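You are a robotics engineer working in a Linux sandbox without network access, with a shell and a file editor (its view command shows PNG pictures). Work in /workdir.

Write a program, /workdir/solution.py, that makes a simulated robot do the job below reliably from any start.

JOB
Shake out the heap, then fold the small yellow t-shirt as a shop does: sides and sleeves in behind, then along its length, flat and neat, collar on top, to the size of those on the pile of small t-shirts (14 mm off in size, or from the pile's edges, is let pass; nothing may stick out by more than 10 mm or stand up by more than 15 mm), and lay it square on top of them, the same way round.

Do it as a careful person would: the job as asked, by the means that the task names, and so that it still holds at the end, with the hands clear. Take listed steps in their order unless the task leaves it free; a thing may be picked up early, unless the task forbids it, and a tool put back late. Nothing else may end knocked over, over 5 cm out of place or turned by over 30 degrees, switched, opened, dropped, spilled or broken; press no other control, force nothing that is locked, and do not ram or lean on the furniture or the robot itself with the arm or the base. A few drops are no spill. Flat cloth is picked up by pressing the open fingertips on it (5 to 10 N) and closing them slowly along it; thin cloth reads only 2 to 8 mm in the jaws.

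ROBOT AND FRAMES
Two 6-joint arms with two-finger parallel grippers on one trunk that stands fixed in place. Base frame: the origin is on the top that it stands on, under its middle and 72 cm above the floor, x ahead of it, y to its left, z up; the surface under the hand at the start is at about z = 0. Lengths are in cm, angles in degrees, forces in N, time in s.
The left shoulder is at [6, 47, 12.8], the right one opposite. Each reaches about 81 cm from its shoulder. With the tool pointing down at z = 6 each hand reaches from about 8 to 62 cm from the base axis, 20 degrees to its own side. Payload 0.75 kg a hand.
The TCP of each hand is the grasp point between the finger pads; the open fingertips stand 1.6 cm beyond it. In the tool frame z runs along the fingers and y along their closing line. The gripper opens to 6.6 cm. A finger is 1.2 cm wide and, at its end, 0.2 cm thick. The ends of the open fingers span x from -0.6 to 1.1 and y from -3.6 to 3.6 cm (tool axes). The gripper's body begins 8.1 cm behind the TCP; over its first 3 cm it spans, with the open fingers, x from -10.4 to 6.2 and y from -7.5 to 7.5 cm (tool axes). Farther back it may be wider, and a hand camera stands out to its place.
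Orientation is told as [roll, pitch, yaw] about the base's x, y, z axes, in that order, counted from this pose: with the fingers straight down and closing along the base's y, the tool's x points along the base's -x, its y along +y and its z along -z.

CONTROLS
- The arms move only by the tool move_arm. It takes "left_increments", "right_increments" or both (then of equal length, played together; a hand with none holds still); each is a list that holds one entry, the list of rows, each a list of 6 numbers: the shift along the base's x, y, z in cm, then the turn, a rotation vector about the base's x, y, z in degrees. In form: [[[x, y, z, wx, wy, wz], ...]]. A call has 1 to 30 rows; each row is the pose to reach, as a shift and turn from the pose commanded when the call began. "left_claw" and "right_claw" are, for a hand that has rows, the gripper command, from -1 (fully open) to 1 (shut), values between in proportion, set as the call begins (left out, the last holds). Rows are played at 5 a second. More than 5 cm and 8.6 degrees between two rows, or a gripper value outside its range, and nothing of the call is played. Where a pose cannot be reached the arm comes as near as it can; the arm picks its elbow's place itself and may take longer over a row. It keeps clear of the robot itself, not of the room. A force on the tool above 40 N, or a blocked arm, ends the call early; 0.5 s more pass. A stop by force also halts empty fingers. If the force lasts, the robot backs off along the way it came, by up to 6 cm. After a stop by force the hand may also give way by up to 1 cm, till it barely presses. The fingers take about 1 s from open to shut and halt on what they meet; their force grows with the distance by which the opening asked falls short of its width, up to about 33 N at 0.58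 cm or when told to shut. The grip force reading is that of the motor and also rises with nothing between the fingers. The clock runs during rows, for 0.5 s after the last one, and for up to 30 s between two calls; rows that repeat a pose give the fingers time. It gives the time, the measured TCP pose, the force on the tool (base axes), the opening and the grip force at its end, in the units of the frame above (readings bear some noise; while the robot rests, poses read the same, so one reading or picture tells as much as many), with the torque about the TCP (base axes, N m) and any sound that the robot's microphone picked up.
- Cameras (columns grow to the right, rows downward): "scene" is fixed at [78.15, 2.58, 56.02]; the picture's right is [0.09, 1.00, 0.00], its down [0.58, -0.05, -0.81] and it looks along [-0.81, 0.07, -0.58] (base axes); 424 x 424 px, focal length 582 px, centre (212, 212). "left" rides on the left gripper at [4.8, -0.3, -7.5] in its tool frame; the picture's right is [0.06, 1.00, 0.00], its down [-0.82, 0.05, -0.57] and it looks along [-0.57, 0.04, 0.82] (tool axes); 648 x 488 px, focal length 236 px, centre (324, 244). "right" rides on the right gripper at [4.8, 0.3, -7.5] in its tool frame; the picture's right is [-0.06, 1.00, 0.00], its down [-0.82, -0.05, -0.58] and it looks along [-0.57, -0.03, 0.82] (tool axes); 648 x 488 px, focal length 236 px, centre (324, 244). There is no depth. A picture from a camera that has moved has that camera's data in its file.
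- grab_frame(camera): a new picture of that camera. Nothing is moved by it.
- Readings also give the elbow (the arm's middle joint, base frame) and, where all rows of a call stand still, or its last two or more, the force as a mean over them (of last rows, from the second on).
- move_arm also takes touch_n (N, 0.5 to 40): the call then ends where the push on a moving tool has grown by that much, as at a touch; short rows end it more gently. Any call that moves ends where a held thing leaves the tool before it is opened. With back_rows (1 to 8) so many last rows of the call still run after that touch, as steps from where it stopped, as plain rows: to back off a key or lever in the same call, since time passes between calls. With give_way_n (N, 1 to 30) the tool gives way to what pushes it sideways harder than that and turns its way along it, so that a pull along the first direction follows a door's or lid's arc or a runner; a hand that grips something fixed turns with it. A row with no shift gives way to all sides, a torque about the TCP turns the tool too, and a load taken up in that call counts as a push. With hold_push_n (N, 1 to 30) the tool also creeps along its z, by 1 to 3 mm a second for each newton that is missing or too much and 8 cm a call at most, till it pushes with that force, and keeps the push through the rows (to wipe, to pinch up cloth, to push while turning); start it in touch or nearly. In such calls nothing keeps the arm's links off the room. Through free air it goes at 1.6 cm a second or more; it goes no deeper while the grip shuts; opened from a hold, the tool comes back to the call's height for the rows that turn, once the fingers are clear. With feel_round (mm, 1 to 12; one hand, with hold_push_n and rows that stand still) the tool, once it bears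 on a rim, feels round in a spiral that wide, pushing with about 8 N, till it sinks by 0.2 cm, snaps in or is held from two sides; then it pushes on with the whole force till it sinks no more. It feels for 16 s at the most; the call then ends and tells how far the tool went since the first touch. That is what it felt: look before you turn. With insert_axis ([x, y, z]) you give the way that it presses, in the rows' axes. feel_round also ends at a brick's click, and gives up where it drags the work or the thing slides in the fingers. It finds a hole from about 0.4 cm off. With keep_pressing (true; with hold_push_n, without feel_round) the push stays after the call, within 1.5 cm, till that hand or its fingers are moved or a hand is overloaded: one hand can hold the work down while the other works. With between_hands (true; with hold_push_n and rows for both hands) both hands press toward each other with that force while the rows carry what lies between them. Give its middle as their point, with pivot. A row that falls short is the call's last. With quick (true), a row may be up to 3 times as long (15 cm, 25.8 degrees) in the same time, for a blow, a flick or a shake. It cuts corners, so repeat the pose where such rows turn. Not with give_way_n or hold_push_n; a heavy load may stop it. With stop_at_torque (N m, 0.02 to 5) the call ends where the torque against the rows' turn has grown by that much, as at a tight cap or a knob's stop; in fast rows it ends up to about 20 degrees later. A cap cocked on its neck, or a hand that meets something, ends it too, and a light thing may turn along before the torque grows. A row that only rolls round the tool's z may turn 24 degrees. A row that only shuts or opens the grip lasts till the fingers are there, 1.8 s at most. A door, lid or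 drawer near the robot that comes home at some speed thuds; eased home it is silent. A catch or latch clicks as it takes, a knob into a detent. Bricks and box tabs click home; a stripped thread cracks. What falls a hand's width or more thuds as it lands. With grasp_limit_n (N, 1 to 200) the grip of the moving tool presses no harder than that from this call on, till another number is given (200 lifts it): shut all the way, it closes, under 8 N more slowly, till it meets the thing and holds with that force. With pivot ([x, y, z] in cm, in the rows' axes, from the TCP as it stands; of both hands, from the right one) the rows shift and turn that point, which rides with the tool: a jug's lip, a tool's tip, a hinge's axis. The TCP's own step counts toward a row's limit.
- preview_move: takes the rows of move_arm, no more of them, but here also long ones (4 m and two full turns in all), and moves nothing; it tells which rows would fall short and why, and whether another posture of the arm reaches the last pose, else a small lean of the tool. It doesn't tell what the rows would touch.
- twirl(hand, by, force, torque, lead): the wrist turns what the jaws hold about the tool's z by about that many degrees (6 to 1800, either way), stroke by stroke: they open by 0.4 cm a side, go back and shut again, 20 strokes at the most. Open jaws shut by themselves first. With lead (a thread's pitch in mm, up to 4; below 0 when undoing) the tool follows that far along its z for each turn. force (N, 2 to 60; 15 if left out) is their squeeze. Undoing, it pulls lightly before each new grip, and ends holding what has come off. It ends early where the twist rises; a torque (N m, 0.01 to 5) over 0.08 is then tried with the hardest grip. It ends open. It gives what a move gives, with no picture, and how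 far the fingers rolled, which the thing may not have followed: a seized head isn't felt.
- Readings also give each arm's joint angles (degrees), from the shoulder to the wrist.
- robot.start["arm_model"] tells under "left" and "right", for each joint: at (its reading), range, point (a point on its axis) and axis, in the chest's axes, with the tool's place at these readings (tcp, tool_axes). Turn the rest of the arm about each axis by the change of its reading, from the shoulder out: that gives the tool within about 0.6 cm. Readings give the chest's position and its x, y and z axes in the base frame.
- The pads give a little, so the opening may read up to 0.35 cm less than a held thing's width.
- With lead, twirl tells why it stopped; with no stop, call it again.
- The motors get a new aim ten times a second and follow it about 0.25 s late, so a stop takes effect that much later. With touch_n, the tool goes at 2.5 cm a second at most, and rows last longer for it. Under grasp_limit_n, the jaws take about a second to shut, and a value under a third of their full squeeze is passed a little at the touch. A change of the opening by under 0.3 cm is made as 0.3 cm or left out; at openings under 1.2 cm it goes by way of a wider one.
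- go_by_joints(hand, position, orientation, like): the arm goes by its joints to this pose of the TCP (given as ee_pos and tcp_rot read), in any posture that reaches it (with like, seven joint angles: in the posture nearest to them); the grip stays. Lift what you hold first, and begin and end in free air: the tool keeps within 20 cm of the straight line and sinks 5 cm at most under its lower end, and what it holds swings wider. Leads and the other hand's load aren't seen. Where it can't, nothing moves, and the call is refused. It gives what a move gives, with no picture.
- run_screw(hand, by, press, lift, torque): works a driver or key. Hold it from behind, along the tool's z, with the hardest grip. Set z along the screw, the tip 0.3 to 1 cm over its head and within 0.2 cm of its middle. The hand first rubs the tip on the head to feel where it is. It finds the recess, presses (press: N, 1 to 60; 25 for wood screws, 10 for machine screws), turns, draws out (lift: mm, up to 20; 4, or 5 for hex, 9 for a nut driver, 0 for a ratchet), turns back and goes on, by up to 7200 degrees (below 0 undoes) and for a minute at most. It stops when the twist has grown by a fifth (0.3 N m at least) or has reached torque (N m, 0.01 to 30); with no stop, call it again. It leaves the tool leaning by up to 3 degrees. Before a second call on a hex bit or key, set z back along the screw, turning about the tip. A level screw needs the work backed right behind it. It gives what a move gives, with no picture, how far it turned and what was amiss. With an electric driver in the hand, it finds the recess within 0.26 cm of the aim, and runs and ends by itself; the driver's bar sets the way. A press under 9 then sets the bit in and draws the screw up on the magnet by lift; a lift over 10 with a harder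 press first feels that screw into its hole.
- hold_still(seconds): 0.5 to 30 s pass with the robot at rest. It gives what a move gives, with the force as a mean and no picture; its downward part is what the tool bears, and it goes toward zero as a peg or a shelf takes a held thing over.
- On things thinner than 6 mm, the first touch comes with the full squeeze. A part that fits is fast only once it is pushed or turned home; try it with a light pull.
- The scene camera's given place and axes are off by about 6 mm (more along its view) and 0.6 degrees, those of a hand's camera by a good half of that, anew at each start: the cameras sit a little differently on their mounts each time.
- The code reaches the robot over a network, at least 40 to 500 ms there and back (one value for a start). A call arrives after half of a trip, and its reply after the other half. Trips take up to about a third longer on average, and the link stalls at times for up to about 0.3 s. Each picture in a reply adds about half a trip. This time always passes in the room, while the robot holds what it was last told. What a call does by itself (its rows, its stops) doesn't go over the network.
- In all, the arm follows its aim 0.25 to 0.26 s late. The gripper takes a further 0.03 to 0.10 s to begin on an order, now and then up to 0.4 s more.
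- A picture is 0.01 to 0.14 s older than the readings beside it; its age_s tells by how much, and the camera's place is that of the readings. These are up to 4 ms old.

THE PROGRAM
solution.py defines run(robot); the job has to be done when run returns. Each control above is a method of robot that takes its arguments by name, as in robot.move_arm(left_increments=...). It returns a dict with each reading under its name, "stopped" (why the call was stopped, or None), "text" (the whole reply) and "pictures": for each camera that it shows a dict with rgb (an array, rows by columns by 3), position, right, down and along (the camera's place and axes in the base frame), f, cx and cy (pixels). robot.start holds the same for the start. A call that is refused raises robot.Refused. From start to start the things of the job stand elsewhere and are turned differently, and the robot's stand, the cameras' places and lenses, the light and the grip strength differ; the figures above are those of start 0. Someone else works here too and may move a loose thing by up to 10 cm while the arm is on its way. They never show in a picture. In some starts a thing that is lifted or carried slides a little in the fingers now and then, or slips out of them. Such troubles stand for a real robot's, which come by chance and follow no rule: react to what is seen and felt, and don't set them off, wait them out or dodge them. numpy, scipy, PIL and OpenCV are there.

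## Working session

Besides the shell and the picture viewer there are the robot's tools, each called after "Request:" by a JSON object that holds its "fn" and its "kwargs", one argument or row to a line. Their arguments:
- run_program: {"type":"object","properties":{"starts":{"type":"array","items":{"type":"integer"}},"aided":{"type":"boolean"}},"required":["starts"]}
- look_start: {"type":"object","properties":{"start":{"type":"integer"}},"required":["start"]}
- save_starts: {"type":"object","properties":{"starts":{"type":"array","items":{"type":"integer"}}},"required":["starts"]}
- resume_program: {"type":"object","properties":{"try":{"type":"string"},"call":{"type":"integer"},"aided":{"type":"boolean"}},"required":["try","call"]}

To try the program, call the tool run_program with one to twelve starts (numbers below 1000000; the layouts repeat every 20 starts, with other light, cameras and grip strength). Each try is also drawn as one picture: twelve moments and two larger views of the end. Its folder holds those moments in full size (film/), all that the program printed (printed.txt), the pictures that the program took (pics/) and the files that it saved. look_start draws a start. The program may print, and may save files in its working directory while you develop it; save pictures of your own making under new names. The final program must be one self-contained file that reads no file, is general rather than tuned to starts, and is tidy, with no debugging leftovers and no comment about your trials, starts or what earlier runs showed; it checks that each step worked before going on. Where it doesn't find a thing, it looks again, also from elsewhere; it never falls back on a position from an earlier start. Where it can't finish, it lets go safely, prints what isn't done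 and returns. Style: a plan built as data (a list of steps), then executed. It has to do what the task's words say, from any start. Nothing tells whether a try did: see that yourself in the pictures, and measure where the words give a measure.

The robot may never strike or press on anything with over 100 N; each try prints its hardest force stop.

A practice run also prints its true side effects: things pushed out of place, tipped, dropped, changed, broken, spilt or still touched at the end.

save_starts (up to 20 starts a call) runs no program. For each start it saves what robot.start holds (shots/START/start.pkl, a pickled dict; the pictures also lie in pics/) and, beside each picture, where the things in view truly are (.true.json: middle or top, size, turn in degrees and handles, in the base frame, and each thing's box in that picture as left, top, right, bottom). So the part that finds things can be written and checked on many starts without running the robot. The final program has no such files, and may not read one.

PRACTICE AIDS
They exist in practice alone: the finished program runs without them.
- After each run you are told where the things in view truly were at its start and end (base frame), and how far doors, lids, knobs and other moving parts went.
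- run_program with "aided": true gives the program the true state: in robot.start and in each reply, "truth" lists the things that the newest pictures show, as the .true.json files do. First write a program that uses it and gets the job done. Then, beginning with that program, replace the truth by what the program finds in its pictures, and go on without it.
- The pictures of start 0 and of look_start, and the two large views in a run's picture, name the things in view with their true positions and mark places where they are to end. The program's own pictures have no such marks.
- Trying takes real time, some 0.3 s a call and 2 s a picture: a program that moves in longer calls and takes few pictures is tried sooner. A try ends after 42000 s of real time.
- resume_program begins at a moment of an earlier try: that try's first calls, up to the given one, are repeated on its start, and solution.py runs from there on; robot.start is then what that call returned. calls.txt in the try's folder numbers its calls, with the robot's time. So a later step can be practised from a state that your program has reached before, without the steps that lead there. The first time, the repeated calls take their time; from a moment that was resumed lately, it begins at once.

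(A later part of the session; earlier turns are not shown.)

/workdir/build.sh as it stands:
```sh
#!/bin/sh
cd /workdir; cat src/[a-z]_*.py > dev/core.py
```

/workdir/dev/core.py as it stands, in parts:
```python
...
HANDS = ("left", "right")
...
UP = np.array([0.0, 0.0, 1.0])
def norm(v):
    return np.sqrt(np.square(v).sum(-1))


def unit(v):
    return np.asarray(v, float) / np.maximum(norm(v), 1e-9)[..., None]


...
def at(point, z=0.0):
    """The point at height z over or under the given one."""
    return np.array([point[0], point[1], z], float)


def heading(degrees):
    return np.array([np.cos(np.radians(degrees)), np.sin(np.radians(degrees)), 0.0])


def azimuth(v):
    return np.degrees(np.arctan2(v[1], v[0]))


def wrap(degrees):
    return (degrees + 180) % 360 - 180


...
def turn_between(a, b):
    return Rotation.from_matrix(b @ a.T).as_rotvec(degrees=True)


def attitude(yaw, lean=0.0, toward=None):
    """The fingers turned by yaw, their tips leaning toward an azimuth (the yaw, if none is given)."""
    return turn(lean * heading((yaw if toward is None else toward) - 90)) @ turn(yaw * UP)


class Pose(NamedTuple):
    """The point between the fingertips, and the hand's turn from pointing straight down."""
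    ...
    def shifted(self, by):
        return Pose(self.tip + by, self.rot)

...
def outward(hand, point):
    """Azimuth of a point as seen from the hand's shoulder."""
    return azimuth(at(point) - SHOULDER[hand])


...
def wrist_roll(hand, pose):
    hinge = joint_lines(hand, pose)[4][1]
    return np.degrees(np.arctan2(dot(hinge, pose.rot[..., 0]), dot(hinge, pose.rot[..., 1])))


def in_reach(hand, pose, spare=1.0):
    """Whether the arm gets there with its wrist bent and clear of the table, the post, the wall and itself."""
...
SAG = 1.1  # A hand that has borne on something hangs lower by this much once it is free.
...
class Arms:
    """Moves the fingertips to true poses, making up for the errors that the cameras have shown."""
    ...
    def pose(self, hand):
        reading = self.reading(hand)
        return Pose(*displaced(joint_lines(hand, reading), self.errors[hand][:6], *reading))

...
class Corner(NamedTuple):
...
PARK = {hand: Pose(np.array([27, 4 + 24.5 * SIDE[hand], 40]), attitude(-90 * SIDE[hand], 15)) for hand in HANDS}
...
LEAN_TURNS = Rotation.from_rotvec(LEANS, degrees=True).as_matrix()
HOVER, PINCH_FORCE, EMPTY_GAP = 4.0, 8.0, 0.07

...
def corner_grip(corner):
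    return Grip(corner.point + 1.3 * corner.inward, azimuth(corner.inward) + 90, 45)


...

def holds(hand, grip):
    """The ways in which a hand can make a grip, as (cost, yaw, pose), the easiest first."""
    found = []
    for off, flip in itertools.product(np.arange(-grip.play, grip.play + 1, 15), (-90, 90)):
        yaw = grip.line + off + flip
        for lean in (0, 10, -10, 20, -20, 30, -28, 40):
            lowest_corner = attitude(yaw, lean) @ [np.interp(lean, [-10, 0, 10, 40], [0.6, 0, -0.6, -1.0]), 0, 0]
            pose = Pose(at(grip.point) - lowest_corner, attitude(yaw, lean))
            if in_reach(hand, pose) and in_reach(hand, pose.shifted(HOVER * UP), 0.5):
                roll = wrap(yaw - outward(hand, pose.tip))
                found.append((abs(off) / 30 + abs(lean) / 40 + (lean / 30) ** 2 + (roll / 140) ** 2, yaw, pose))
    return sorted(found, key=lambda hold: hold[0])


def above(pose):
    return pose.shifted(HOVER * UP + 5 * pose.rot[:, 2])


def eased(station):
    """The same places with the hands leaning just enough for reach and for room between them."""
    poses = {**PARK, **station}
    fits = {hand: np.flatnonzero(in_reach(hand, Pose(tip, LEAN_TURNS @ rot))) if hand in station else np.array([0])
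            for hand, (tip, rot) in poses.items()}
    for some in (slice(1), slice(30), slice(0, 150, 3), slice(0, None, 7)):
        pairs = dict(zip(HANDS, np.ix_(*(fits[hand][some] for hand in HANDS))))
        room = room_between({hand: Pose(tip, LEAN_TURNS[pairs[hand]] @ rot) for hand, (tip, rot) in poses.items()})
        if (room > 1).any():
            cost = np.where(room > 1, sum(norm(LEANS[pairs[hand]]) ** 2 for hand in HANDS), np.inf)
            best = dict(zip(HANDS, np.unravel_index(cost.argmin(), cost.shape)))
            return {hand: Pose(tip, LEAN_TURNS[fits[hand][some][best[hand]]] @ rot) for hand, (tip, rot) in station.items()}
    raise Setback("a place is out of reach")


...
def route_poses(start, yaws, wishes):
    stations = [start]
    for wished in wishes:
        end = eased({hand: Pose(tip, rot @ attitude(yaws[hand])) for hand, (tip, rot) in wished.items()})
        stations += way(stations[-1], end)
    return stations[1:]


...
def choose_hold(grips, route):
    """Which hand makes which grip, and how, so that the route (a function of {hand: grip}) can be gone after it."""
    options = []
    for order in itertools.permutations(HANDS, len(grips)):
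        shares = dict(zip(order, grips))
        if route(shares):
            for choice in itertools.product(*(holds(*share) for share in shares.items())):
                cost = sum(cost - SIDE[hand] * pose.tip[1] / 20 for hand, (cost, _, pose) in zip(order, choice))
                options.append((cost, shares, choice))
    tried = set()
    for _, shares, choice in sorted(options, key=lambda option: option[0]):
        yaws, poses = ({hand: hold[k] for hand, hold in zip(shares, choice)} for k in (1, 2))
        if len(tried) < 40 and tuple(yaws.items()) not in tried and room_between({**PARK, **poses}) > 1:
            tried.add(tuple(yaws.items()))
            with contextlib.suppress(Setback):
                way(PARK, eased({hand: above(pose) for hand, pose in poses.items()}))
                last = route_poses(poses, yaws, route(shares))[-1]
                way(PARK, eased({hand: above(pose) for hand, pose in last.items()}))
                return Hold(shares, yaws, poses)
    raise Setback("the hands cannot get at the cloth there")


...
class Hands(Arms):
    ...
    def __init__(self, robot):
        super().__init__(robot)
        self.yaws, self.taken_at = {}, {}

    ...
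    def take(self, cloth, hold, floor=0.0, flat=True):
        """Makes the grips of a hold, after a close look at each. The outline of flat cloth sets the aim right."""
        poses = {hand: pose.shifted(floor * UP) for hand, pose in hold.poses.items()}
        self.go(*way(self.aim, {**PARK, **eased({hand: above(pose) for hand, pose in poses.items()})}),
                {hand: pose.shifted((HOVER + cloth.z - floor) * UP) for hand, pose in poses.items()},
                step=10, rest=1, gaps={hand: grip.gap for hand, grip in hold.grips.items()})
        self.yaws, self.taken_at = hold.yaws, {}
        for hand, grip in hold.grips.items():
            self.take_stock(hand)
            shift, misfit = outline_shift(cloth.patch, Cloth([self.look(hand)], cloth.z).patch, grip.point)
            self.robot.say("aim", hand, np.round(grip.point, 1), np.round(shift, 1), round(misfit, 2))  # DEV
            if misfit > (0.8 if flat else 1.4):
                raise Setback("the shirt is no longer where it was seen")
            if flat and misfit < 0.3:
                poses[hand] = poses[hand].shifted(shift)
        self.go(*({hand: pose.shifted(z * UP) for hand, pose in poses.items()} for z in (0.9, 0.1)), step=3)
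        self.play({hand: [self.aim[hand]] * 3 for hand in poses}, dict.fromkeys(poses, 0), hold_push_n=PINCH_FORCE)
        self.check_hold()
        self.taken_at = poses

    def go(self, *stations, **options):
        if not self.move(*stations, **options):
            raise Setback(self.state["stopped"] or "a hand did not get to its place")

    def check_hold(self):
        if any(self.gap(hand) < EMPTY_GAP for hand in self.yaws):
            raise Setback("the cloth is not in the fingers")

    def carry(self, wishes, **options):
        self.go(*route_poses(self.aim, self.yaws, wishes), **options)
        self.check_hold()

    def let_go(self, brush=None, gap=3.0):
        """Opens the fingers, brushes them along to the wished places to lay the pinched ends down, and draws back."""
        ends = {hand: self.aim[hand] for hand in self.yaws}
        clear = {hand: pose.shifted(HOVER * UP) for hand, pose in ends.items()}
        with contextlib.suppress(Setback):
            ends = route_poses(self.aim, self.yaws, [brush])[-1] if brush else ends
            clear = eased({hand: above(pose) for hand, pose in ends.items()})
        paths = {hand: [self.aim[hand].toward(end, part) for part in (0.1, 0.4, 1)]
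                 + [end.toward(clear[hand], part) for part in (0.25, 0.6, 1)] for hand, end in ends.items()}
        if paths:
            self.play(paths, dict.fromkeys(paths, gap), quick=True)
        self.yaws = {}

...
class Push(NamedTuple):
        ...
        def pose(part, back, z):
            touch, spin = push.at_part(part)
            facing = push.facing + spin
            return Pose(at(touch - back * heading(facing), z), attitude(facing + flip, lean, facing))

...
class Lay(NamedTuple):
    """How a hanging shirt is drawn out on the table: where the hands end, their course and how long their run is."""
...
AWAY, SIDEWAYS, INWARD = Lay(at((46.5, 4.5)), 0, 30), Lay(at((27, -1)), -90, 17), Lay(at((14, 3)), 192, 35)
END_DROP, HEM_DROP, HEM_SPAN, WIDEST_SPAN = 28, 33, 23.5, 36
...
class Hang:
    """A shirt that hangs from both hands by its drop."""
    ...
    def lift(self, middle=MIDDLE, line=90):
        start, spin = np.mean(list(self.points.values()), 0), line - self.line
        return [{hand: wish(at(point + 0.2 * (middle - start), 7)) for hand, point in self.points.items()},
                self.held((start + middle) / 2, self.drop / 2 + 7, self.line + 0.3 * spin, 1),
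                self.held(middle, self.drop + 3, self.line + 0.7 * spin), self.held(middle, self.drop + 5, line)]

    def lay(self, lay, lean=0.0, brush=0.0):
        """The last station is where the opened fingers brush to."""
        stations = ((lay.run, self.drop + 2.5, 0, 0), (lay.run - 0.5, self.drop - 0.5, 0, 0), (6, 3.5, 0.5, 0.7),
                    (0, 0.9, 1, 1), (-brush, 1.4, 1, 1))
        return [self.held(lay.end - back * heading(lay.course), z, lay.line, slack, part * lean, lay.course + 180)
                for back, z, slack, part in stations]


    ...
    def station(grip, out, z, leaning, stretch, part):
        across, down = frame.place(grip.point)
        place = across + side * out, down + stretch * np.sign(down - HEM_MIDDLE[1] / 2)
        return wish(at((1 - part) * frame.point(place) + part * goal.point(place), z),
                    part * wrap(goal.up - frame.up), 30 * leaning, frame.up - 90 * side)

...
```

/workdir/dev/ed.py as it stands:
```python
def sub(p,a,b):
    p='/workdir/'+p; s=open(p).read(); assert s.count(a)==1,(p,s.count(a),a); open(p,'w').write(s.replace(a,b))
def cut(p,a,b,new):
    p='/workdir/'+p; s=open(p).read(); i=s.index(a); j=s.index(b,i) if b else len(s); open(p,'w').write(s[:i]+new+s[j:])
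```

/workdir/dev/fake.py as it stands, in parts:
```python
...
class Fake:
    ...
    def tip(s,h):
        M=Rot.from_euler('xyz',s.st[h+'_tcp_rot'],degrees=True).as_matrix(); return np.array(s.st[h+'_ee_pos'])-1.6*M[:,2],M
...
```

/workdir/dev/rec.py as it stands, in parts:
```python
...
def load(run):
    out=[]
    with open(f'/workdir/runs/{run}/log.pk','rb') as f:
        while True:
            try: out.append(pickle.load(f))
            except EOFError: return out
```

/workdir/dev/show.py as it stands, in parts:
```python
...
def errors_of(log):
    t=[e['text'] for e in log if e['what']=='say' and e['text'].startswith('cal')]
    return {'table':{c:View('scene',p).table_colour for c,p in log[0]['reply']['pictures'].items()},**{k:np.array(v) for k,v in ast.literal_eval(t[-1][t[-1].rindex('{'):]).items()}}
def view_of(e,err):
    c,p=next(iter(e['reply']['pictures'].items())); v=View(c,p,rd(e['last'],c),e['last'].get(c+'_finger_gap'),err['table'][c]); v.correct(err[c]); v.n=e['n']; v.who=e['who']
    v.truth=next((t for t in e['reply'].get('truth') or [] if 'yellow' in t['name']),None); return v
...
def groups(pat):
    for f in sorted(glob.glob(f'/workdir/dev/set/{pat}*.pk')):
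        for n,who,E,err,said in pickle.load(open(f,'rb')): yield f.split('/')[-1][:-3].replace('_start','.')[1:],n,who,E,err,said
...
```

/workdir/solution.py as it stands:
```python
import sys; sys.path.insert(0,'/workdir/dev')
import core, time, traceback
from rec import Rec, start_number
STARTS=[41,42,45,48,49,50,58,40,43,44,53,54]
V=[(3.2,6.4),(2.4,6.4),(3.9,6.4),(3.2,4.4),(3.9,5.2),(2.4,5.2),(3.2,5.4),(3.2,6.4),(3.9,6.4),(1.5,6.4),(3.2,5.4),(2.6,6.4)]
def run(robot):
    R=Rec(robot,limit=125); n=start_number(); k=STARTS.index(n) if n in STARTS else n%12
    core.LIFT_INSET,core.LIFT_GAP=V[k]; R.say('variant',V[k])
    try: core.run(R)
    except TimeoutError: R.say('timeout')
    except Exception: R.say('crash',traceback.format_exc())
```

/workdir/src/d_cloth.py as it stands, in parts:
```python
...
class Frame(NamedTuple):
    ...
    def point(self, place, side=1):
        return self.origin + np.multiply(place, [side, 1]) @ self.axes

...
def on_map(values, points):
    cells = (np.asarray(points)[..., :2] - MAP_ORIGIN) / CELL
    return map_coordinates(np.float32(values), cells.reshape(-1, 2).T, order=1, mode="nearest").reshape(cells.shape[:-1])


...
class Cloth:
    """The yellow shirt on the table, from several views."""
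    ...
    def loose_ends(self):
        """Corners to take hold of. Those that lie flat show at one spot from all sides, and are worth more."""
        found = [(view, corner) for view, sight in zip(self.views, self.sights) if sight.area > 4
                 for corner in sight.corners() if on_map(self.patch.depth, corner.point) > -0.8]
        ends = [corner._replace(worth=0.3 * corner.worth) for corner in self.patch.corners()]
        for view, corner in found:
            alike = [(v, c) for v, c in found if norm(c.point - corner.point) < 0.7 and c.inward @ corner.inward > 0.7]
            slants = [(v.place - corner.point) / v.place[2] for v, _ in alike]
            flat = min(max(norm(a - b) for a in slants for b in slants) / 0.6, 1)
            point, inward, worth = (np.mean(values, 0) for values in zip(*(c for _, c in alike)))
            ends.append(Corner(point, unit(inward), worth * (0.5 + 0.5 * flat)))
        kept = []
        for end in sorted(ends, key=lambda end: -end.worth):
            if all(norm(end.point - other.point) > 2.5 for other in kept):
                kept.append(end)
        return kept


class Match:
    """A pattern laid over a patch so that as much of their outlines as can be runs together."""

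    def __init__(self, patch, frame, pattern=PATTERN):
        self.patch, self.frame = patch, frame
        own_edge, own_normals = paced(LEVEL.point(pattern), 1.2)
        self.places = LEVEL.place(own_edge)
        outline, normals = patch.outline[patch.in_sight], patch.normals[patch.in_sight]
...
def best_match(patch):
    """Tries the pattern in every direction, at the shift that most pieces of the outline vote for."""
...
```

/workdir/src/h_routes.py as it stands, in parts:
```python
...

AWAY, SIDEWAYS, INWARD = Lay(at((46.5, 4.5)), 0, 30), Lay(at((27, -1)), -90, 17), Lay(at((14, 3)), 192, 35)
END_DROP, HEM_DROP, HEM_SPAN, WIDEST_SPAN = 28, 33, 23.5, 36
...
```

View /workdir/view/a.jpg

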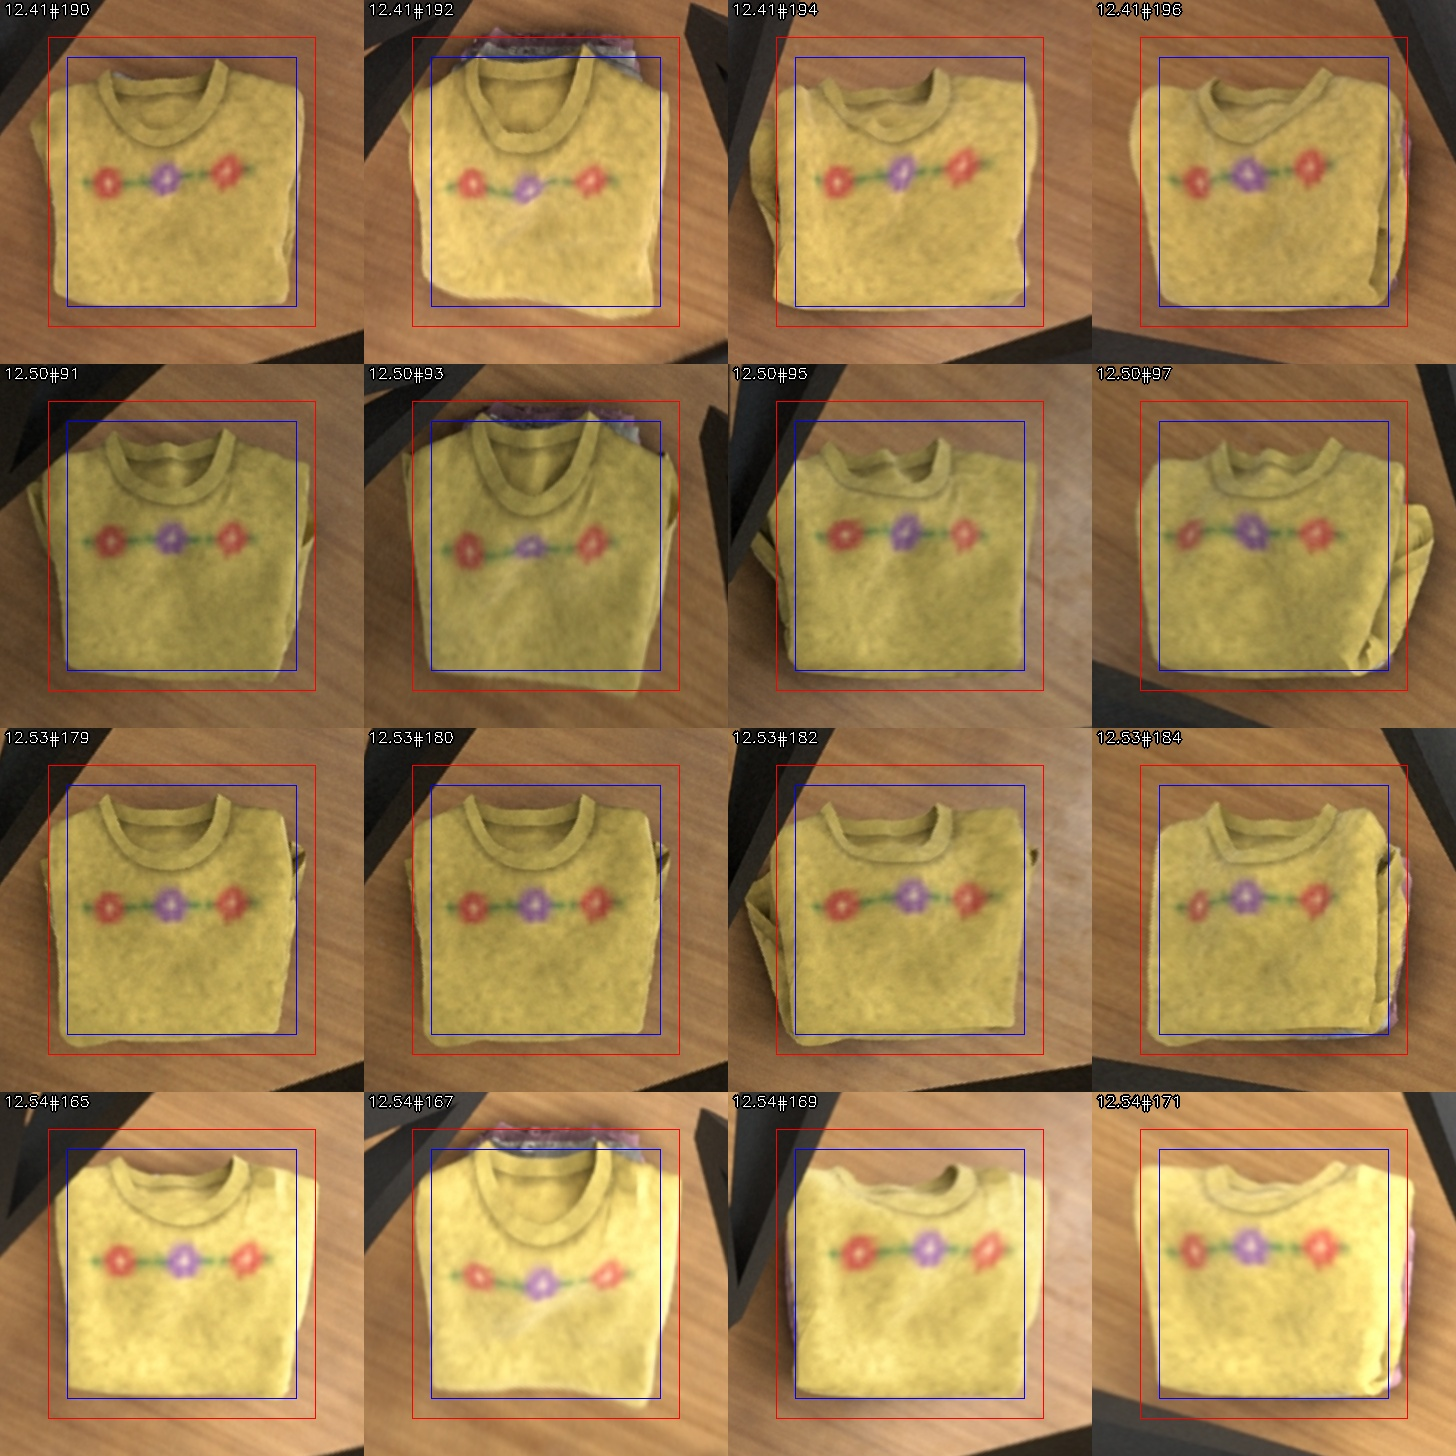

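```bash
cd /workdir; cat > dev/t24.py <<'E'
"""corrected spans during an op"""
from show import *
for s in sys.argv[3:]:
    log=load(f'{sys.argv[1]}_start{s}'); err=errors_of(log); A=Arms.__new__(Arms); A.errors=err; out=[]; aims=[]
    for e in log:
        if e['what']=='say' and e['text'].startswith('aim'): aims.append(e['text'][4:])
        if e['what']=='move_arm' and sys.argv[2] in e['who'] and 'park' not in e['who'] and 'look' not in e['who']:
            A.state=e['reply']; l,r=A.pose('left'),A.pose('right')
            if 'hold_push_n' in e['args']: out.append('\n    '+' '.join(aims[-2:])+'\n    ')
            out.append('%s %.1f (z %.1f %.1f, tilt %.0f %.0f)'%(e['who'][-6:],norm(l.tip-r.tip),l.tip[2],r.tip[2],*np.degrees(np.arccos([l.rot[2,2],r.rot[2,2]]))))
    print(s,' | '.join(out))
E
OMP_NUM_THREADS=1 python dev/t24.py 012 fold_onto 41 44 50 53 54 58; cat dev/fake.py
```

```text
41 ake/go 9.0 (z 6.7 4.5, tilt 19 27) | ake/go 7.6 (z 0.8 0.8, tilt 21 28) | 
    left [26.8  7.6  0. ] [ 0.3 -0.3  0. ] 0.08 right [29.8 -1.7  0. ] [-0.3  0.2  0. ] 0.07
     | e/take 7.1 (z 0.8 0.6, tilt 21 29) | rry/go 9.5 (z 20.9 20.9, tilt 34 7) | rry/go 9.5 (z 19.1 18.6, tilt 32 4) | rry/go 10.2 (z 5.4 6.4, tilt 35 34) | let_go 14.6 (z 11.8 15.0, tilt 29 27)
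44 ake/go 12.0 (z 7.0 4.4, tilt 20 19) | ake/go 10.5 (z 0.8 0.6, tilt 21 21) | 
    left [26.   9.8  0. ] [ 0.3 -0.2  0. ] 0.08 right [29.6 -2.5  0. ] [0.  0.5 0. ] 0.06
     | e/take 10.2 (z 0.8 0.6, tilt 21 21) | rry/go 12.4 (z 21.3 21.0, tilt 27 2) | rry/go 12.6 (z 18.8 18.5, tilt 24 2) | rry/go 13.3 (z 6.1 6.4, tilt 29 32) | let_go 16.8 (z 12.8 15.1, tilt 24 29)
50 ake/go 10.5 (z 6.4 4.7, tilt 19 27) | ake/go 8.9 (z 0.8 0.7, tilt 21 28) | 
    left [27.1  8.7  0. ] [ 0.2 -0.3  0. ] 0.09 right [29.9 -1.9  0. ] [-0.3  0.2  0. ] 0.07
     | e/take 7.9 (z 0.8 0.5, tilt 21 29) | rry/go 10.5 (z 22.0 21.8, tilt 30 7) | rry/go 10.6 (z 20.1 19.4, tilt 28 4) | rry/go 11.3 (z 5.8 6.6, tilt 35 32) | let_go 15.7 (z 11.5 15.0, tilt 29 31)
53 ake/go 9.4 (z 6.8 4.8, tilt 29 19) | ake/go 6.7 (z 1.0 0.6, tilt 31 20) | 
    left [26.5  7.6  0. ] [ 0.1 -0.2  0. ] 0.09 right [28.6 -1.4  0. ] [0.1 0.5 0. ] 0.05
     | e/take 5.8 (z 0.8 0.6, tilt 32 21) | rry/go 8.9 (z 21.3 21.8, tilt 39 1) | rry/go 8.8 (z 19.2 19.6, tilt 37 6) | rry/go 9.6 (z 6.1 5.6, tilt 36 31) | let_go 14.2 (z 12.7 14.2, tilt 37 34)
54 ake/go 10.5 (z 6.7 4.3, tilt 19 27) | ake/go 8.7 (z 0.9 0.8, tilt 21 28) | 
    left [25.6  8.4  0. ] [-0.2 -0.5  0. ] 0.07 right [28.4 -2.1  0. ] [0.1 0.  0. ] 0.06
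     | e/take 8.0 (z 0.9 0.6, tilt 21 29) | rry/go 10.2 (z 21.2 21.1, tilt 32 2) | rry/go 10.3 (z 18.8 18.7, tilt 28 4) | rry/go 10.9 (z 6.3 6.5, tilt 34 32) | let_go 15.6 (z 12.3 15.0, tilt 28 31)
58 ake/go 9.7 (z 6.1 3.9, tilt 19 27) | ake/go 7.6 (z 0.9 0.8, tilt 20 29) | 
    left [27.2  9.1  0. ] [ 0.2 -0.5  0. ] 0.1 right [29.6 -0.4  0. ] [ 0.1 -0.2  0. ] 0.06
     | e/take 6.6 (z 0.8 0.4, tilt 21 30) | rry/go 9.7 (z 22.0 21.9, tilt 34 6) | rry/go 9.7 (z 19.5 18.9, tilt 32 4) | rry/go 10.4 (z 5.9 6.6, tilt 34 33) | let_go 14.4 (z 12.7 15.3, tilt 36 31)
"""Kinematic stand-in with a paper shirt: only for catching crashes, reach and row limits."""
import pickle, numpy as np, sys, os, importlib.util, json, glob, cv2
from scipy.spatial.transform import Rotation as Rot
import core
from core import at,norm,unit,heading,azimuth,Frame,UP
class Fake:
    class Refused(Exception): pass
    def __init__(s,n):
        s.start=pickle.load(open(f'/workdir/shots/{n%20}/start.pkl','rb')); s.T={}; s.rng=np.random.default_rng(n)
        for f in glob.glob(f'/workdir/shots/{n%20}/pics/*.true.json'):
            for t in json.load(open(f))['things']: s.T[t['name']]=t
        s.start['truth']=list(s.T.values()); s.st=dict(s.start); s.k=0; s.X=None; s.held={}; s.top=0; s.up=1
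        g=np.array([(a,d) for a in np.arange(-21,21,.3) for d in np.arange(0,36,.3) if cv2.pointPolygonTest(np.float32(core.PATTERN),(a,d),True)>=.2])
        H,C=core.HEM_CORNER,core.CUFF_TOP
        s.U=np.r_[[(-H[0],H[1]),H,C,(-C[0],C[1]),core.NAPE],g]
        s.fl=np.array([norm(s.U-(a,7.8))<1 for a in(-4.4,0,4.4)]); s.start['pictures']={c:s.grab_frame(c)['pictures'][c] for c in s.start['pictures']}
    def truth(s):
        if s.X is not None: s.T['small yellow t-shirt']=dict(s.T['small yellow t-shirt'],own_corners=s.X[:4].round(1).tolist(),neck=s.X[4].round(1).tolist())
        return list(s.T.values())
    def tip(s,h):
        M=Rot.from_euler('xyz',s.st[h+'_tcp_rot'],degrees=True).as_matrix(); return np.array(s.st[h+'_ee_pos'])-1.6*M[:,2],M
    def grab_frame(s,camera):
        p=dict(s.start['pictures'][camera])
        if camera!='scene':
            t,M=s.tip(camera); M0=Rot.from_euler('xyz',s.start[camera+'_tcp_rot'],degrees=True).as_matrix(); D=M@M0.T
            p['position']=s.st[camera+'_ee_pos']+D@np.subtract(p['position'],s.start[camera+'_ee_pos'])
            for k in('right','down','along'): p[k]=D@p[k]
        im=np.zeros_like(p['rgb']); im[:]=(170,115,70); ax=np.array([p['right'],p['down'],p['along']]).T
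        def dots(X,col):
            L=(X-p['position'])@ax; L=L[L[:,2]>2]
            for l in L: cv2.circle(im,(int(16*(p['cx']-.5+p['f']*l[0]/l[2])),int(16*(p['cy']-.5+p['f']*l[1]/l[2]))),int(16*.25*p['f']/l[2]),col,-1,shift=4)
        w=s.T['folded white t-shirt']; u=w['yaw']+90; F=Frame(at(w['centre'],3.5)+7.8*heading(u)+.5*heading(u+90),u); k=(abs(s.U[:,0])<8)&(s.U[:,1]<17.6)
        dots(F.point(s.U[k]),(215,212,208))
        q=norm((s.U-(0,0))/(5.2,5.5)); dots(F.point(s.U[(q>.7)&(q<.95)]),(185,182,180))
        for f,c in zip(s.fl,((215,70,60),(130,80,170),(215,70,60))): dots(F.point(s.U[f]),c)
        X=s.X
        if X is None:
            c=np.array(s.T['small yellow t-shirt']['own_corners'])[[0,2,3]]; X=np.array([at(c[0]+a*(c[1]-c[0])+b*(c[2]-c[0]),.3) for a in np.arange(0,1,.012) for b in np.arange(0,1-a,.012)])
        up=s.up
        if len(s.held)==2 and s.top>30 and s.X is not None:
            l,r=s.tip('left')[0],s.tip('right')[0]; X=(l+r)/2+np.outer(s.U[:,0],unit(l-r))+np.outer(s.U[:,1]-34,UP)
            up=(norm(s.held['left']-s.X[0])<norm(s.held['left']-s.X[1]))==((p['position']-l)@np.cross(l-r,UP)>0)
        dots(X,(190,165,70))
        if s.X is not None and up:
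            for f,c in zip(s.fl,((215,90,60),(130,90,140),(215,90,60))): dots(X[f],c)
        p['rgb']=im; return {'pictures':{camera:p},'text':'taken','truth':s.truth()}
    def drop(s):
        A=np.array(list(s.held.values())); B=np.array([at(s.tip(h)[0]) for h in s.held])
        if s.top>26 and len(A)==2:
            U=s.U[[2,3]][::s.rng.choice([1,-1])] if s.X is None else s.U[[norm(s.X-a).argmin() for a in A]]
            e=unit(U[0]-U[1]); q=s.U-U.mean(0); E=unit(B[0]-B[1]); N=np.cross(E,UP); N*=np.sign(N@([29,4,0]-B.mean(0))); d=q@[e[1],-e[0]]
            s.X=B.mean(0)+np.outer(q@e,E)+np.outer(abs(d) if s.X is None else d*np.sign(d.mean()),N)+.3*UP
            s.up=np.cross(s.X[4]-s.X[0],s.X[1]-s.X[0])[2]<0
        elif s.X is None: pass
        elif s.top>20:
            e=unit(A[0]-A[1]); q=s.X-A.mean(0); E=unit(B[0]-B[1]); s.X=B.mean(0)+np.outer(q@e,E)+np.outer(abs(q@np.cross(e,UP)),np.cross(E,UP))+5*UP; s.up=1
        elif len(A)==2 and norm(A[0]-A[1])>24:
            e=unit(A[0]-A[1]); n=np.cross(e,UP); q=s.X-A.mean(0); d=q@n; E=unit(B[0]-B[1]); s.X=B.mean(0)+np.outer(q@e,E)+np.outer(abs(d)*np.sign(d.mean()),np.cross(E,UP))+.3*UP
        elif norm(A-B).max()>5 and norm(B-at(s.X.mean(0))).min()<norm(A-at(s.X.mean(0))).max()+3:
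            for a,b in zip(A,B):
                e=unit(a-b); d=(s.X-(a+b)/2)@e; k=(d>0)&((norm(s.X-a)<14)|(norm(a-b)>26)); s.X=s.X-np.outer(2*d*k,e)
        s.held={}; s.top=0
    def move_arm(s,**k):
        s.st=dict(s.st); s.k+=1
        if any(k.get(h+'_claw',1)<1 for h in s.held): s.drop()
        for h in('left','right'):
            if h+'_increments' not in k: continue
            rows=np.array(k[h+'_increments'][0]); assert 1<=len(rows)<=30; q=3 if k.get('quick') else 1
            a=np.r_[np.zeros((1,6)),rows]; assert np.linalg.norm(np.diff(a[:,:3],axis=0),axis=1).max()<=5*q,'step'
            r=Rot.from_rotvec(a[:,3:],degrees=True); assert np.degrees((r[1:]*r[:-1].inv()).magnitude()).max()<=8.6*q,'turn'
            R0=Rot.from_euler('xyz',s.st[h+'_tcp_rot'],degrees=True)
            if h in s.held: s.top=max(s.top,s.st[h+'_ee_pos'][2]+rows[:,2].max()-1.6)
            s.st[h+'_ee_pos']=list(np.round(s.st[h+'_ee_pos']+rows[-1,:3],2)); s.st[h+'_tcp_rot']=list(np.round((r[-1]*R0).as_euler('xyz',degrees=True),1))
            if h+'_claw' in k:
                assert -1<=k[h+'_claw']<=1; s.st[h+'_finger_gap']=max(.4,3.3*(1-k[h+'_claw']))
                if k[h+'_claw']==1: s.held[h]=at(s.tip(h)[0])
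        s.st['t']+=len(rows)*.2+.7+2*('hold_push_n' in k); s.st['truth']=s.truth()
        return s.st
if __name__=='__main__':
    sp=importlib.util.spec_from_file_location('sol','/workdir/solution.py'); m=importlib.util.module_from_spec(sp); sp.loader.exec_module(m)
    core.fit_camera_errors=lambda V:({k:0*v for k,v in core.SPREAD.items()},{'left':999,'right':999})
    op=core.push_poses
    def pp(p):
        r=op(p); f.T['folded white t-shirt']=dict(f.T['folded white t-shirt'],centre=list(at(p.goal.centre,3)),yaw=p.goal.up-90)
        if f.X is not None and f.X[:,2].mean()>4: f.X=p.goal.centre+(f.X-p.pile.centre)@core.turn((p.goal.up-p.pile.up)*UP).T
        return r
    core.push_poses=pp
    for n in sys.argv[1:]:
        os.makedirs(f'/tmp/f_start{n}',exist_ok=True); os.chdir(f'/tmp/f_start{n}'); f=Fake(int(n)); m.run(f); print(n,'t',round(f.st['t']),'off',None if f.X is None else np.round((f.X.min(0)+f.X.max(0))/2-f.T['folded white t-shirt']['centre'],1))
        os.system("grep '>>' trace.txt | grep -i 'setback' | cut -c1-150; rm -f log.pk")
```

```bash
cd /workdir; cp -r src dev/src012; OMP_NUM_THREADS=1 python dev/mk.py 012 | sed 's/np.float64//g; s/([0-9]*, .\(fetch\|return\)_pile.slide_pile.go[^)]*))//g'; cat > dev/e20.py <<'E'
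from ed import *
f='src/f_hands.py'
cut(f,'def holds(hand, grip):','def above(pose):','''def holds(hand, grip, wishes):
    """The ways in which a hand can make a grip and then follow the wishes, as (cost, yaw, pose)."""
    spins = np.array([0] + [azimuth(rot[:, 0]) + outward(hand, grip.point) - outward(hand, tip) for tip, rot in wishes])
    for off, flip in itertools.product(np.arange(-grip.play, grip.play + 1, 15), (-90, 90)):
        yaw = grip.line + off + flip
        roll = abs(wrap(yaw - outward(hand, grip.point)) + spins).max()
        for lean in (0, 10, -10, 20, -20, 30, -28, 40):
            lowest_corner = attitude(yaw, lean) @ [np.interp(lean, [-10, 0, 10, 40], [0.6, 0, -0.6, -1.0]), 0, 0]
            pose = Pose(at(grip.point) - lowest_corner, attitude(yaw, lean))
            if roll < 160 and in_reach(hand, pose) and in_reach(hand, pose.shifted(HOVER * UP), 0.5):
                yield abs(off) / 30 + abs(lean) / 40 + (lean / 30) ** 2 + (roll / 125) ** 4, yaw, pose


''')
sub(f,'''def eased(station):
    """The same places with the hands leaning just enough for reach and for room between them."""
    poses = {**PARK, **station}
    fits = {hand: np.flatnonzero(in_reach(hand, Pose(tip, LEAN_TURNS @ rot))) if hand in station else np.array([0])
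            for hand, (tip, rot) in poses.items()}
''','''def eased(station, before=None):
    """The same places with the hands leaning just enough for reach and room, and no wrist unwound since before."""
    poses, fits = {**PARK, **station}, dict.fromkeys(HANDS, np.array([0]))
    for hand, (tip, rot) in station.items():
        leaning = Pose(tip, LEAN_TURNS @ rot)
        rolled = wrist_roll(hand, leaning) - wrist_roll(hand, (before or station)[hand])
        fits[hand] = np.flatnonzero(in_reach(hand, leaning) & (abs(rolled) < 170))
''')
sub(f,'''for hand, (tip, rot) in wished.items()})
''','''for hand, (tip, rot) in wished.items()}, stations[-1])
''')
sub(f,'HOVER, PINCH_FORCE, EMPTY_GAP = 4.0, 8.0, 0.07','HOVER, PINCH_FORCE, EMPTY_GAP = 4.0, 8.0, 0.11')
sub(f,'''        if route(shares):
            for choice in itertools.product(*(holds(*share) for share in shares.items())):
''','''        if wishes := route(shares):
            for choice in itertools.product(*(holds(hand, grip, [wished[hand] for wished in wishes])
                                              for hand, grip in shares.items())):
''')
sub(f,'self.yaws, self.taken_at = {}, {}','self.yaws, self.taken_at, self.station = {}, {}, {}')
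sub(f,'self.yaws, self.taken_at = hold.yaws, {}','self.yaws, self.taken_at, self.station = hold.yaws, {}, hold.poses')
sub(f,'''        self.taken_at = poses
''','''        self.taken_at = poses
        self.go({hand: self.aim[hand].shifted((SAG + 2.5) * UP) for hand in poses}, step=1.9, rest=1)
        self.check_hold()
''')
sub(f,'''"""Makes the grips of a hold, after a close look at each. The outline of flat cloth sets the aim right."""''','''"""Makes the grips of a hold after a close look at each, and tries them with a short lift."""''')
sub(f,'''        self.go(*route_poses(self.aim, self.yaws, wishes), **options)
''','''        stations = route_poses(self.station, self.yaws, wishes)
        self.station = stations[-1]
        self.go(*stations, **options)
''')
sub(f,'ends = route_poses(self.aim, self.yaws, [brush])','ends = route_poses(self.station, self.yaws, [brush])')
f='src/h_routes.py'
sub(f,'''(lay.run - 0.5, self.drop - 0.5, 0, 0), (6, 3.5, 0.5, 0.7),
                    (0, 0.9, 1, 1)''','''(lay.run - 0.5, min(self.drop, lay.run) - 0.5, 0, 0),
                    (6, 3.5, 0.5, 0.7), (0, 0.9, 1, 1)''')
E
cd dev; python e20.py; cd ..; ./build.sh; cat dev/ed.py; python --version; cat > dev/t25.py <<'E'
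"""which sideways lays are feasible, and the crossed regrip after them"""
from core import *
import time
def tilt(S): return [round(max(np.degrees(np.arccos(s[h].rot[2,2])) for s in S)) for h in HANDS]
def spun(S): return [round(sum(norm(turn_between(a[h].rot,b[h].rot)) for a,b in zip(S,S[1:]))) for h in HANDS]
for x,y,course,run in [(27,-1,-90,17),(27,-1,-90,24),(27,-5,-90,24),(27,-8,-90,28),(25,-5,-90,28),(29,-5,-90,28),(27,-5,-80,26),(26,-5,-100,26),(25,-3,-110,26),(24,-3,-118,28)]:
    L=Lay(at((x,y)),course,run); out=[]
    for l,r in [((24,19),(20.5,-6.5)),((21,17),(22,-8))]:
        g=[corner_grip(Corner(at(l),heading(-50),1)),corner_grip(Corner(at(r),heading(40),1))]
        route=lambda s:Hang(s,HEM_DROP,HEM_SPAN).lift()+Hang(s,HEM_DROP,HEM_SPAN).lay(INWARD,20,1.5)
        H=choose_hold(g,route); h=Hang(H.grips,HEM_DROP,HEM_SPAN)
        try: S=route_poses(H.poses,H.yaws,h.lift()+h.lay(L,0,1.5)); out.append(('lay',tilt(S),tilt(S[-2:]),spun(S)))
        except Setback as e: out.append(str(e))
    for d in (0,1.5):
        g=[corner_grip(Corner(L.end+(1+d)*heading(course)+s*12.5*heading(L.line),unit(-heading(course)-s*heading(L.line)),1)) for s in(-1,1)]
        t=time.time()
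        try: H=choose_hold(g,lambda s:s['left'] is g[0] and route(s)); S=[H.poses]+route_poses(H.poses,H.yaws,route(H.grips)); out.append(('re',tilt(S[:1]),tilt(S),spun(S),[round(wrap(2*(H.yaws[k]-H.grips[k].line-90))/2) for k in HANDS],round(time.time()-t,1)))
        except Setback as e: out.append(str(e)[:20])
    print(x,y,course,run,*out)
E
OMP_NUM_THREADS=1 python dev/t25.py
```

```text
012_start40 43 [, ]
012_start41 38 [, ]
012_start42 21 [, , ]
012_start43 26 [, ]
012_start44 26 [, , ]
012_start45 23 [, , , ]
012_start48 20 [, ]
012_start49 41 [, , ]
012_start50 21 [, ]
012_start53 36 [, ]
012_start54 34 [, ]
012_start58 21 [, ]
def sub(p,a,b):
    p='/workdir/'+p; s=open(p).read(); assert s.count(a)==1,(p,s.count(a),a); open(p,'w').write(s.replace(a,b))
def cut(p,a,b,new):
    p='/workdir/'+p; s=open(p).read(); i=s.index(a); j=s.index(b,i) if b else len(s); open(p,'w').write(s[:i]+new+s[j:])
Python 3.13.15
27 -1 -90 17 ('lay', [18, 54], [5, 0], [129, 178]) ('lay', [18, 54], [5, 0], [127, 176]) ('re', [0, 0], [21, 53], [141, 183], [0, 0], 0.2) ('re', [0, 0], [21, 53], [141, 186], [0, 0], 0.2)
27 -1 -90 24 a place is out of reach a place is out of reach ('re', [0, 0], [21, 53], [141, 183], [0, 0], 0.2) ('re', [0, 0], [21, 53], [141, 186], [0, 0], 0.2)
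27 -5 -90 24 ('lay', [14, 60], [14, 0], [134, 194]) ('lay', [14, 60], [14, 0], [131, 192]) ('re', [0, 0], [21, 53], [141, 180], [0, 0], 0.2) ('re', [0, 0], [21, 53], [141, 184], [0, 0], 0.2)
27 -8 -90 28 a place is out of reach a place is out of reach ('re', [0, 0], [21, 53], [141, 180], [0, 0], 0.2) ('re', [0, 0], [21, 53], [141, 182], [0, 0], 0.2)
25 -5 -90 28 a place is out of reach a place is out of reach ('re', [0, 0], [21, 53], [141, 184], [0, 0], 0.2) ('re', [0, 0], [21, 53], [141, 180], [0, 0], 0.2)
29 -5 -90 28 a place is out of reach a place is out of reach ('re', [0, 0], [21, 53], [141, 182], [0, 0], 0.2) ('re', [0, 0], [21, 53], [141, 180], [0, 0], 0.2)
27 -5 -80 26 ('lay', [11, 60], [10, 0], [116, 181]) ('lay', [11, 60], [10, 0], [113, 180]) ('re', [0, 0], [21, 53], [151, 196], [-15, 0], 0.2) ('re', [0, 0], [21, 53], [151, 191], [-15, 0], 0.2)
26 -5 -100 26 a place is out of reach a place is out of reach ('re', [0, 0], [21, 53], [131, 172], [0, 0], 0.2) ('re', [0, 0], [21, 53], [131, 172], [0, 0], 0.2)
25 -3 -110 26 a place is out of reach a place is out of reach ('re', [0, 0], [21, 53], [121, 165], [0, 0], 0.2) ('re', [0, 0], [21, 53], [121, 168], [0, 0], 0.2)
24 -3 -118 28 a place is out of reach a place is out of reach ('re', [0, 0], [21, 53], [113, 161], [0, 0], 0.2) ('re', [0, 0], [21, 53], [113, 162], [0, 0], 0.2)
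```

```bash
cd /workdir; cat > dev/e21.py <<'E'
from ed import *
sub('src/h_routes.py','Lay(at((27, -1)), -90, 17)','Lay(at((27, -5.5)), -90, 21.5)')
sub('src/d_cloth.py','''        return kept

''','''        return kept

    def hem_likeness(self, a, b):
        """How much two corners look like the hem's: square, as far apart as it is long, and a straight edge between."""
        along, apart = unit(b.point - a.point), norm(b.point - a.point)
        crooked = abs(on_map(self.patch.depth, np.linspace(a.point, b.point, 16))).mean()
        askew = max(abs(a.inward @ along - 0.8), abs(b.inward @ along + 0.8))
        return np.exp(-((apart - 24.8) / 3.5) ** 2 - (crooked / 0.7) ** 2 - (askew / 0.4) ** 2) * min(a.worth, b.worth, 0.5) * 2

''')
E
cd dev; python e21.py; cd ..; ./build.sh; ls dev/set | cut -c1-3 | uniq -c; cat > dev/t26.py <<'E'
"""hem finder against the truth, on all surveys of unfolded states"""
from show import *
rows=[]
for name,n,who,E,err,said in groups(sys.argv[1]):
    if 'survey' not in who or len(E)!=2 or 'folded' in said: continue
    V=[view_of(e,err) for e in E]; C=Cloth(V); ends=C.loose_ends(); T=np.array(E[-1]['things']['small yellow t-shirt']['own_corners'])[:2,:2]
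    P=sorted(((C.hem_likeness(a,b),min(norm(np.array([a.point[:2],b.point[:2]])-T[::s]).max() for s in(1,-1))) for a,b in itertools.combinations(ends,2)),reverse=True)
    if P: rows.append((P[0][0],P[0][1],max([p for p,d in P if d<4],default=-1),best_match(C.patch).score,name,n,said[:18]))
for r in sorted(rows,reverse=True):
    if r[3]<.6 or r[1]>4: print('%.2f err %4.1f true %.2f match %.2f'%r[:4],*r[4:])
E
(OMP_NUM_THREADS=1 python dev/t26.py 012 > /tmp/a.txt & OMP_NUM_THREADS=1 python dev/t26.py 01[01] > /tmp/b.txt; wait); cat /tmp/a.txt; echo; cat /tmp/b.txt | awk '$3>4 || $1<0.6' | head -40
```

```text
     12 010
     12 011
     12 012
0.87 err  0.6 true 0.87 match 0.51 12.53 117 did (ends) 36
0.58 err  4.5 true -1.00 match 0.24 12.40 235 did (ends) 36
0.55 err  0.5 true 0.55 match 0.51 12.40 29 did (ends) 36
0.52 err  0.4 true 0.52 match 0.45 12.58 29 did (ends) 36
0.51 err  0.7 true 0.51 match 0.30 12.49 212 did (ends) 36
0.50 err  0.4 true 0.50 match 0.48 12.42 29 did (ends) 36
0.50 err  0.1 true 0.50 match 0.49 12.41 29 did (ends) 36
0.50 err  3.5 true 0.50 match 0.36 12.40 183 did (ends) 36
0.49 err  4.7 true -1.00 match 0.21 12.40 196 did (ends) 36
0.49 err  0.8 true 0.49 match 0.45 12.53 53 did (ends) 36
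0.49 err 26.3 true 0.40 match 0.52 12.53 29 did (ends) 36
0.46 err  0.8 true 0.46 match 0.49 12.48 29 did (ends) 36
0.41 err  4.6 true -1.00 match 0.23 12.40 222 did (ends) 36
0.41 err  0.6 true 0.41 match 0.47 12.49 130 did (ends) 36
0.41 err  0.6 true 0.41 match 0.47 12.54 53 did (ends) 36
0.40 err  0.7 true 0.40 match 0.50 12.49 29 did (ends) 36
0.39 err  0.2 true 0.39 match 0.51 12.41 117 did (ends) 36
0.38 err  0.6 true 0.38 match 0.44 12.50 29 did (ends) 36
0.36 err  0.2 true 0.36 match 0.51 12.54 29 did (ends) 36
0.35 err  0.8 true 0.35 match 0.52 12.43 29 did (ends) 36
0.33 err  0.7 true 0.33 match 0.54 12.40 67 did (ends) 36
0.31 err  0.6 true 0.31 match 0.50 12.54 103 did (ends) 36
0.30 err  0.6 true 0.30 match 0.48 12.45 29 did (ends) 36
0.28 err  0.6 true 0.28 match 0.35 12.49 226 did (ends) 36
0.24 err 24.1 true 0.02 match 0.35 12.43 42 did swap
0.23 err 25.7 true 0.01 match 0.47 12.40 53 did hem
0.21 err  3.8 true 0.21 match 0.33 12.40 42 did swap
0.20 err  2.4 true 0.20 match 0.29 12.44 42 did swap
0.18 err  5.9 true -1.00 match 0.22 12.49 199 did (ends) 36
0.18 err  1.3 true 0.18 match 0.55 12.44 29 did (ends) 36
0.14 err 22.2 true 0.13 match 0.24 12.54 66 did swap
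0.12 err  5.1 true -1.00 match 0.50 12.48 62 setback fold the  
0.11 err 30.5 true -1.00 match 0.44 12.54 90 did (ends) 36
0.09 err  3.8 true 0.09 match 0.42 12.53 78 did hem
0.08 err 26.9 true 0.00 match 0.28 12.54 40 setback shake the 
0.08 err 23.9 true 0.00 match 0.33 12.53 40 setback shake the 
0.08 err  1.3 true 0.08 match 0.51 12.43 53 did hem
0.08 err 29.2 true 0.00 match 0.50 12.40 91 setback fold one  
0.07 err  3.9 true 0.07 match 0.20 12.49 185 did (ends) 36
0.07 err  4.6 true -1.00 match 0.37 12.41 77 did (ends) 36
0.06 err  1.3 true 0.06 match 0.33 12.41 130 did swap
0.06 err  3.9 true 0.06 match 0.33 12.53 66 did swap
0.05 err 31.7 true -1.00 match 0.46 12.41 104 did (ends) 36
0.05 err  3.0 true 0.05 match 0.40 12.53 103 did hem
0.04 err 27.4 true -1.00 match 0.39 12.41 91 did (ends) 36
0.03 err  3.7 true 0.03 match 0.25 12.49 157 did (ends) 36
0.02 err 13.8 true -1.00 match 0.24 12.49 114 setback shake the 
0.01 err 18.9 true -1.00 match 0.21 12.40 155 setback shake the 
0.01 err  1.1 true 0.01 match 0.42 12.49 144 did hem
0.00 err 16.9 true 0.00 match 0.24 12.40 167 setback shake the 
0.00 err  7.9 true -1.00 match 0.24 12.40 209 did (ends) 36
0.00 err  7.3 true -1.00 match 0.23 12.49 96 setback fold the  
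0.00 err 12.9 true -1.00 match 0.21 12.40 138 setback fold the  
0.00 err  1.7 true 0.00 match 0.22 12.49 171 did (ends) 36
0.00 err  2.4 true 0.00 match 0.14 12.48 107 setback fold the  

0.59 err  0.9 true 0.59 match 0.48 10.6 29 did (2, 3)
0.54 err  0.5 true 0.54 match 0.49 11.18 27 did (2, 3)
0.53 err  0.6 true 0.53 match 0.46 10.3 29 did (2, 3)
0.53 err  0.6 true 0.53 match 0.47 11.8 27 did (2, 3)
0.51 err  0.8 true 0.51 match 0.50 11.24 50 did (2, 3)
0.51 err  0.5 true 0.51 match 0.45 11.30 27 did (2, 3)
0.51 err  0.5 true 0.51 match 0.44 11.22 27 did (2, 3)
0.50 err  0.4 true 0.50 match 0.49 10.1 29 did (2, 3)
0.49 err  0.3 true 0.49 match 0.47 11.21 27 did (2, 3)
0.47 err 26.3 true 0.26 match 0.52 10.0 29 did (2, 3)
0.44 err  0.7 true 0.44 match 0.45 10.9 29 did (2, 3)
0.43 err  0.6 true 0.43 match 0.52 11.20 27 did (2, 3)
0.38 err 26.0 true 0.21 match 0.54 11.13 27 did (2, 3)
0.38 err  0.4 true 0.38 match 0.49 10.2 29 did (2, 3)
0.38 err  0.4 true 0.38 match 0.51 11.37 28 did (2, 3)
0.34 err  0.7 true 0.34 match 0.55 10.17 29 did (2, 3)
0.33 err 26.4 true 0.27 match 0.53 11.24 27 did (2, 3)
0.31 err 24.0 true 0.00 match 0.29 10.15 39 setback ['hem'] st
0.29 err  1.1 true 0.29 match 0.54 10.5 29 did (2, 3)
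0.27 err  1.2 true 0.27 match 0.55 10.4 29 did (2, 3)
0.24 err  1.2 true 0.24 match 0.53 10.15 29 did (2, 3)
0.24 err 25.6 true 0.00 match 0.30 11.24 37 setback ['hem'] st
0.16 err 24.5 true 0.10 match 0.62 10.6 41 did hem
0.16 err 26.0 true 0.08 match 0.53 10.12 29 did (2, 3)
0.15 err 27.5 true 0.00 match 0.44 10.15 81 setback -1 sh stop
0.12 err 29.0 true 0.00 match 0.20 11.24 60 setback ['hem'] st
0.12 err 11.2 true -1.00 match 0.29 11.29 118 did push
0.12 err 24.4 true 0.00 match 0.29 10.17 91 setback length the
0.11 err 21.4 true -1.00 match 0.27 11.22 120 did push
0.11 err 24.5 true 0.00 match 0.29 10.17 88 setback length the
0.10 err 24.1 true 0.00 match 0.27 10.17 70 setback length sto
0.10 err 27.3 true 0.00 match 0.28 10.15 98 setback length sto
0.08 err 16.0 true -1.00 match 0.27 11.18 118 did push
0.08 err 11.7 true -1.00 match 0.32 11.21 120 did push
0.08 err 25.8 true -1.00 match 0.57 10.6 59 setback 1 s the cl
0.07 err 33.5 true 0.00 match 0.41 10.10 59 setback -1 sh stop
0.07 err  0.3 true 0.07 match 0.35 10.5 95 setback length the
0.06 err 28.5 true 0.00 match 0.44 10.4 58 setback -1 sh stop
0.06 err 28.2 true 0.03 match 0.48 10.12 51 setback 1 sh the c
0.06 err 29.2 true 0.00 match 0.47 10.0 58 setback -1 sh stop
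```

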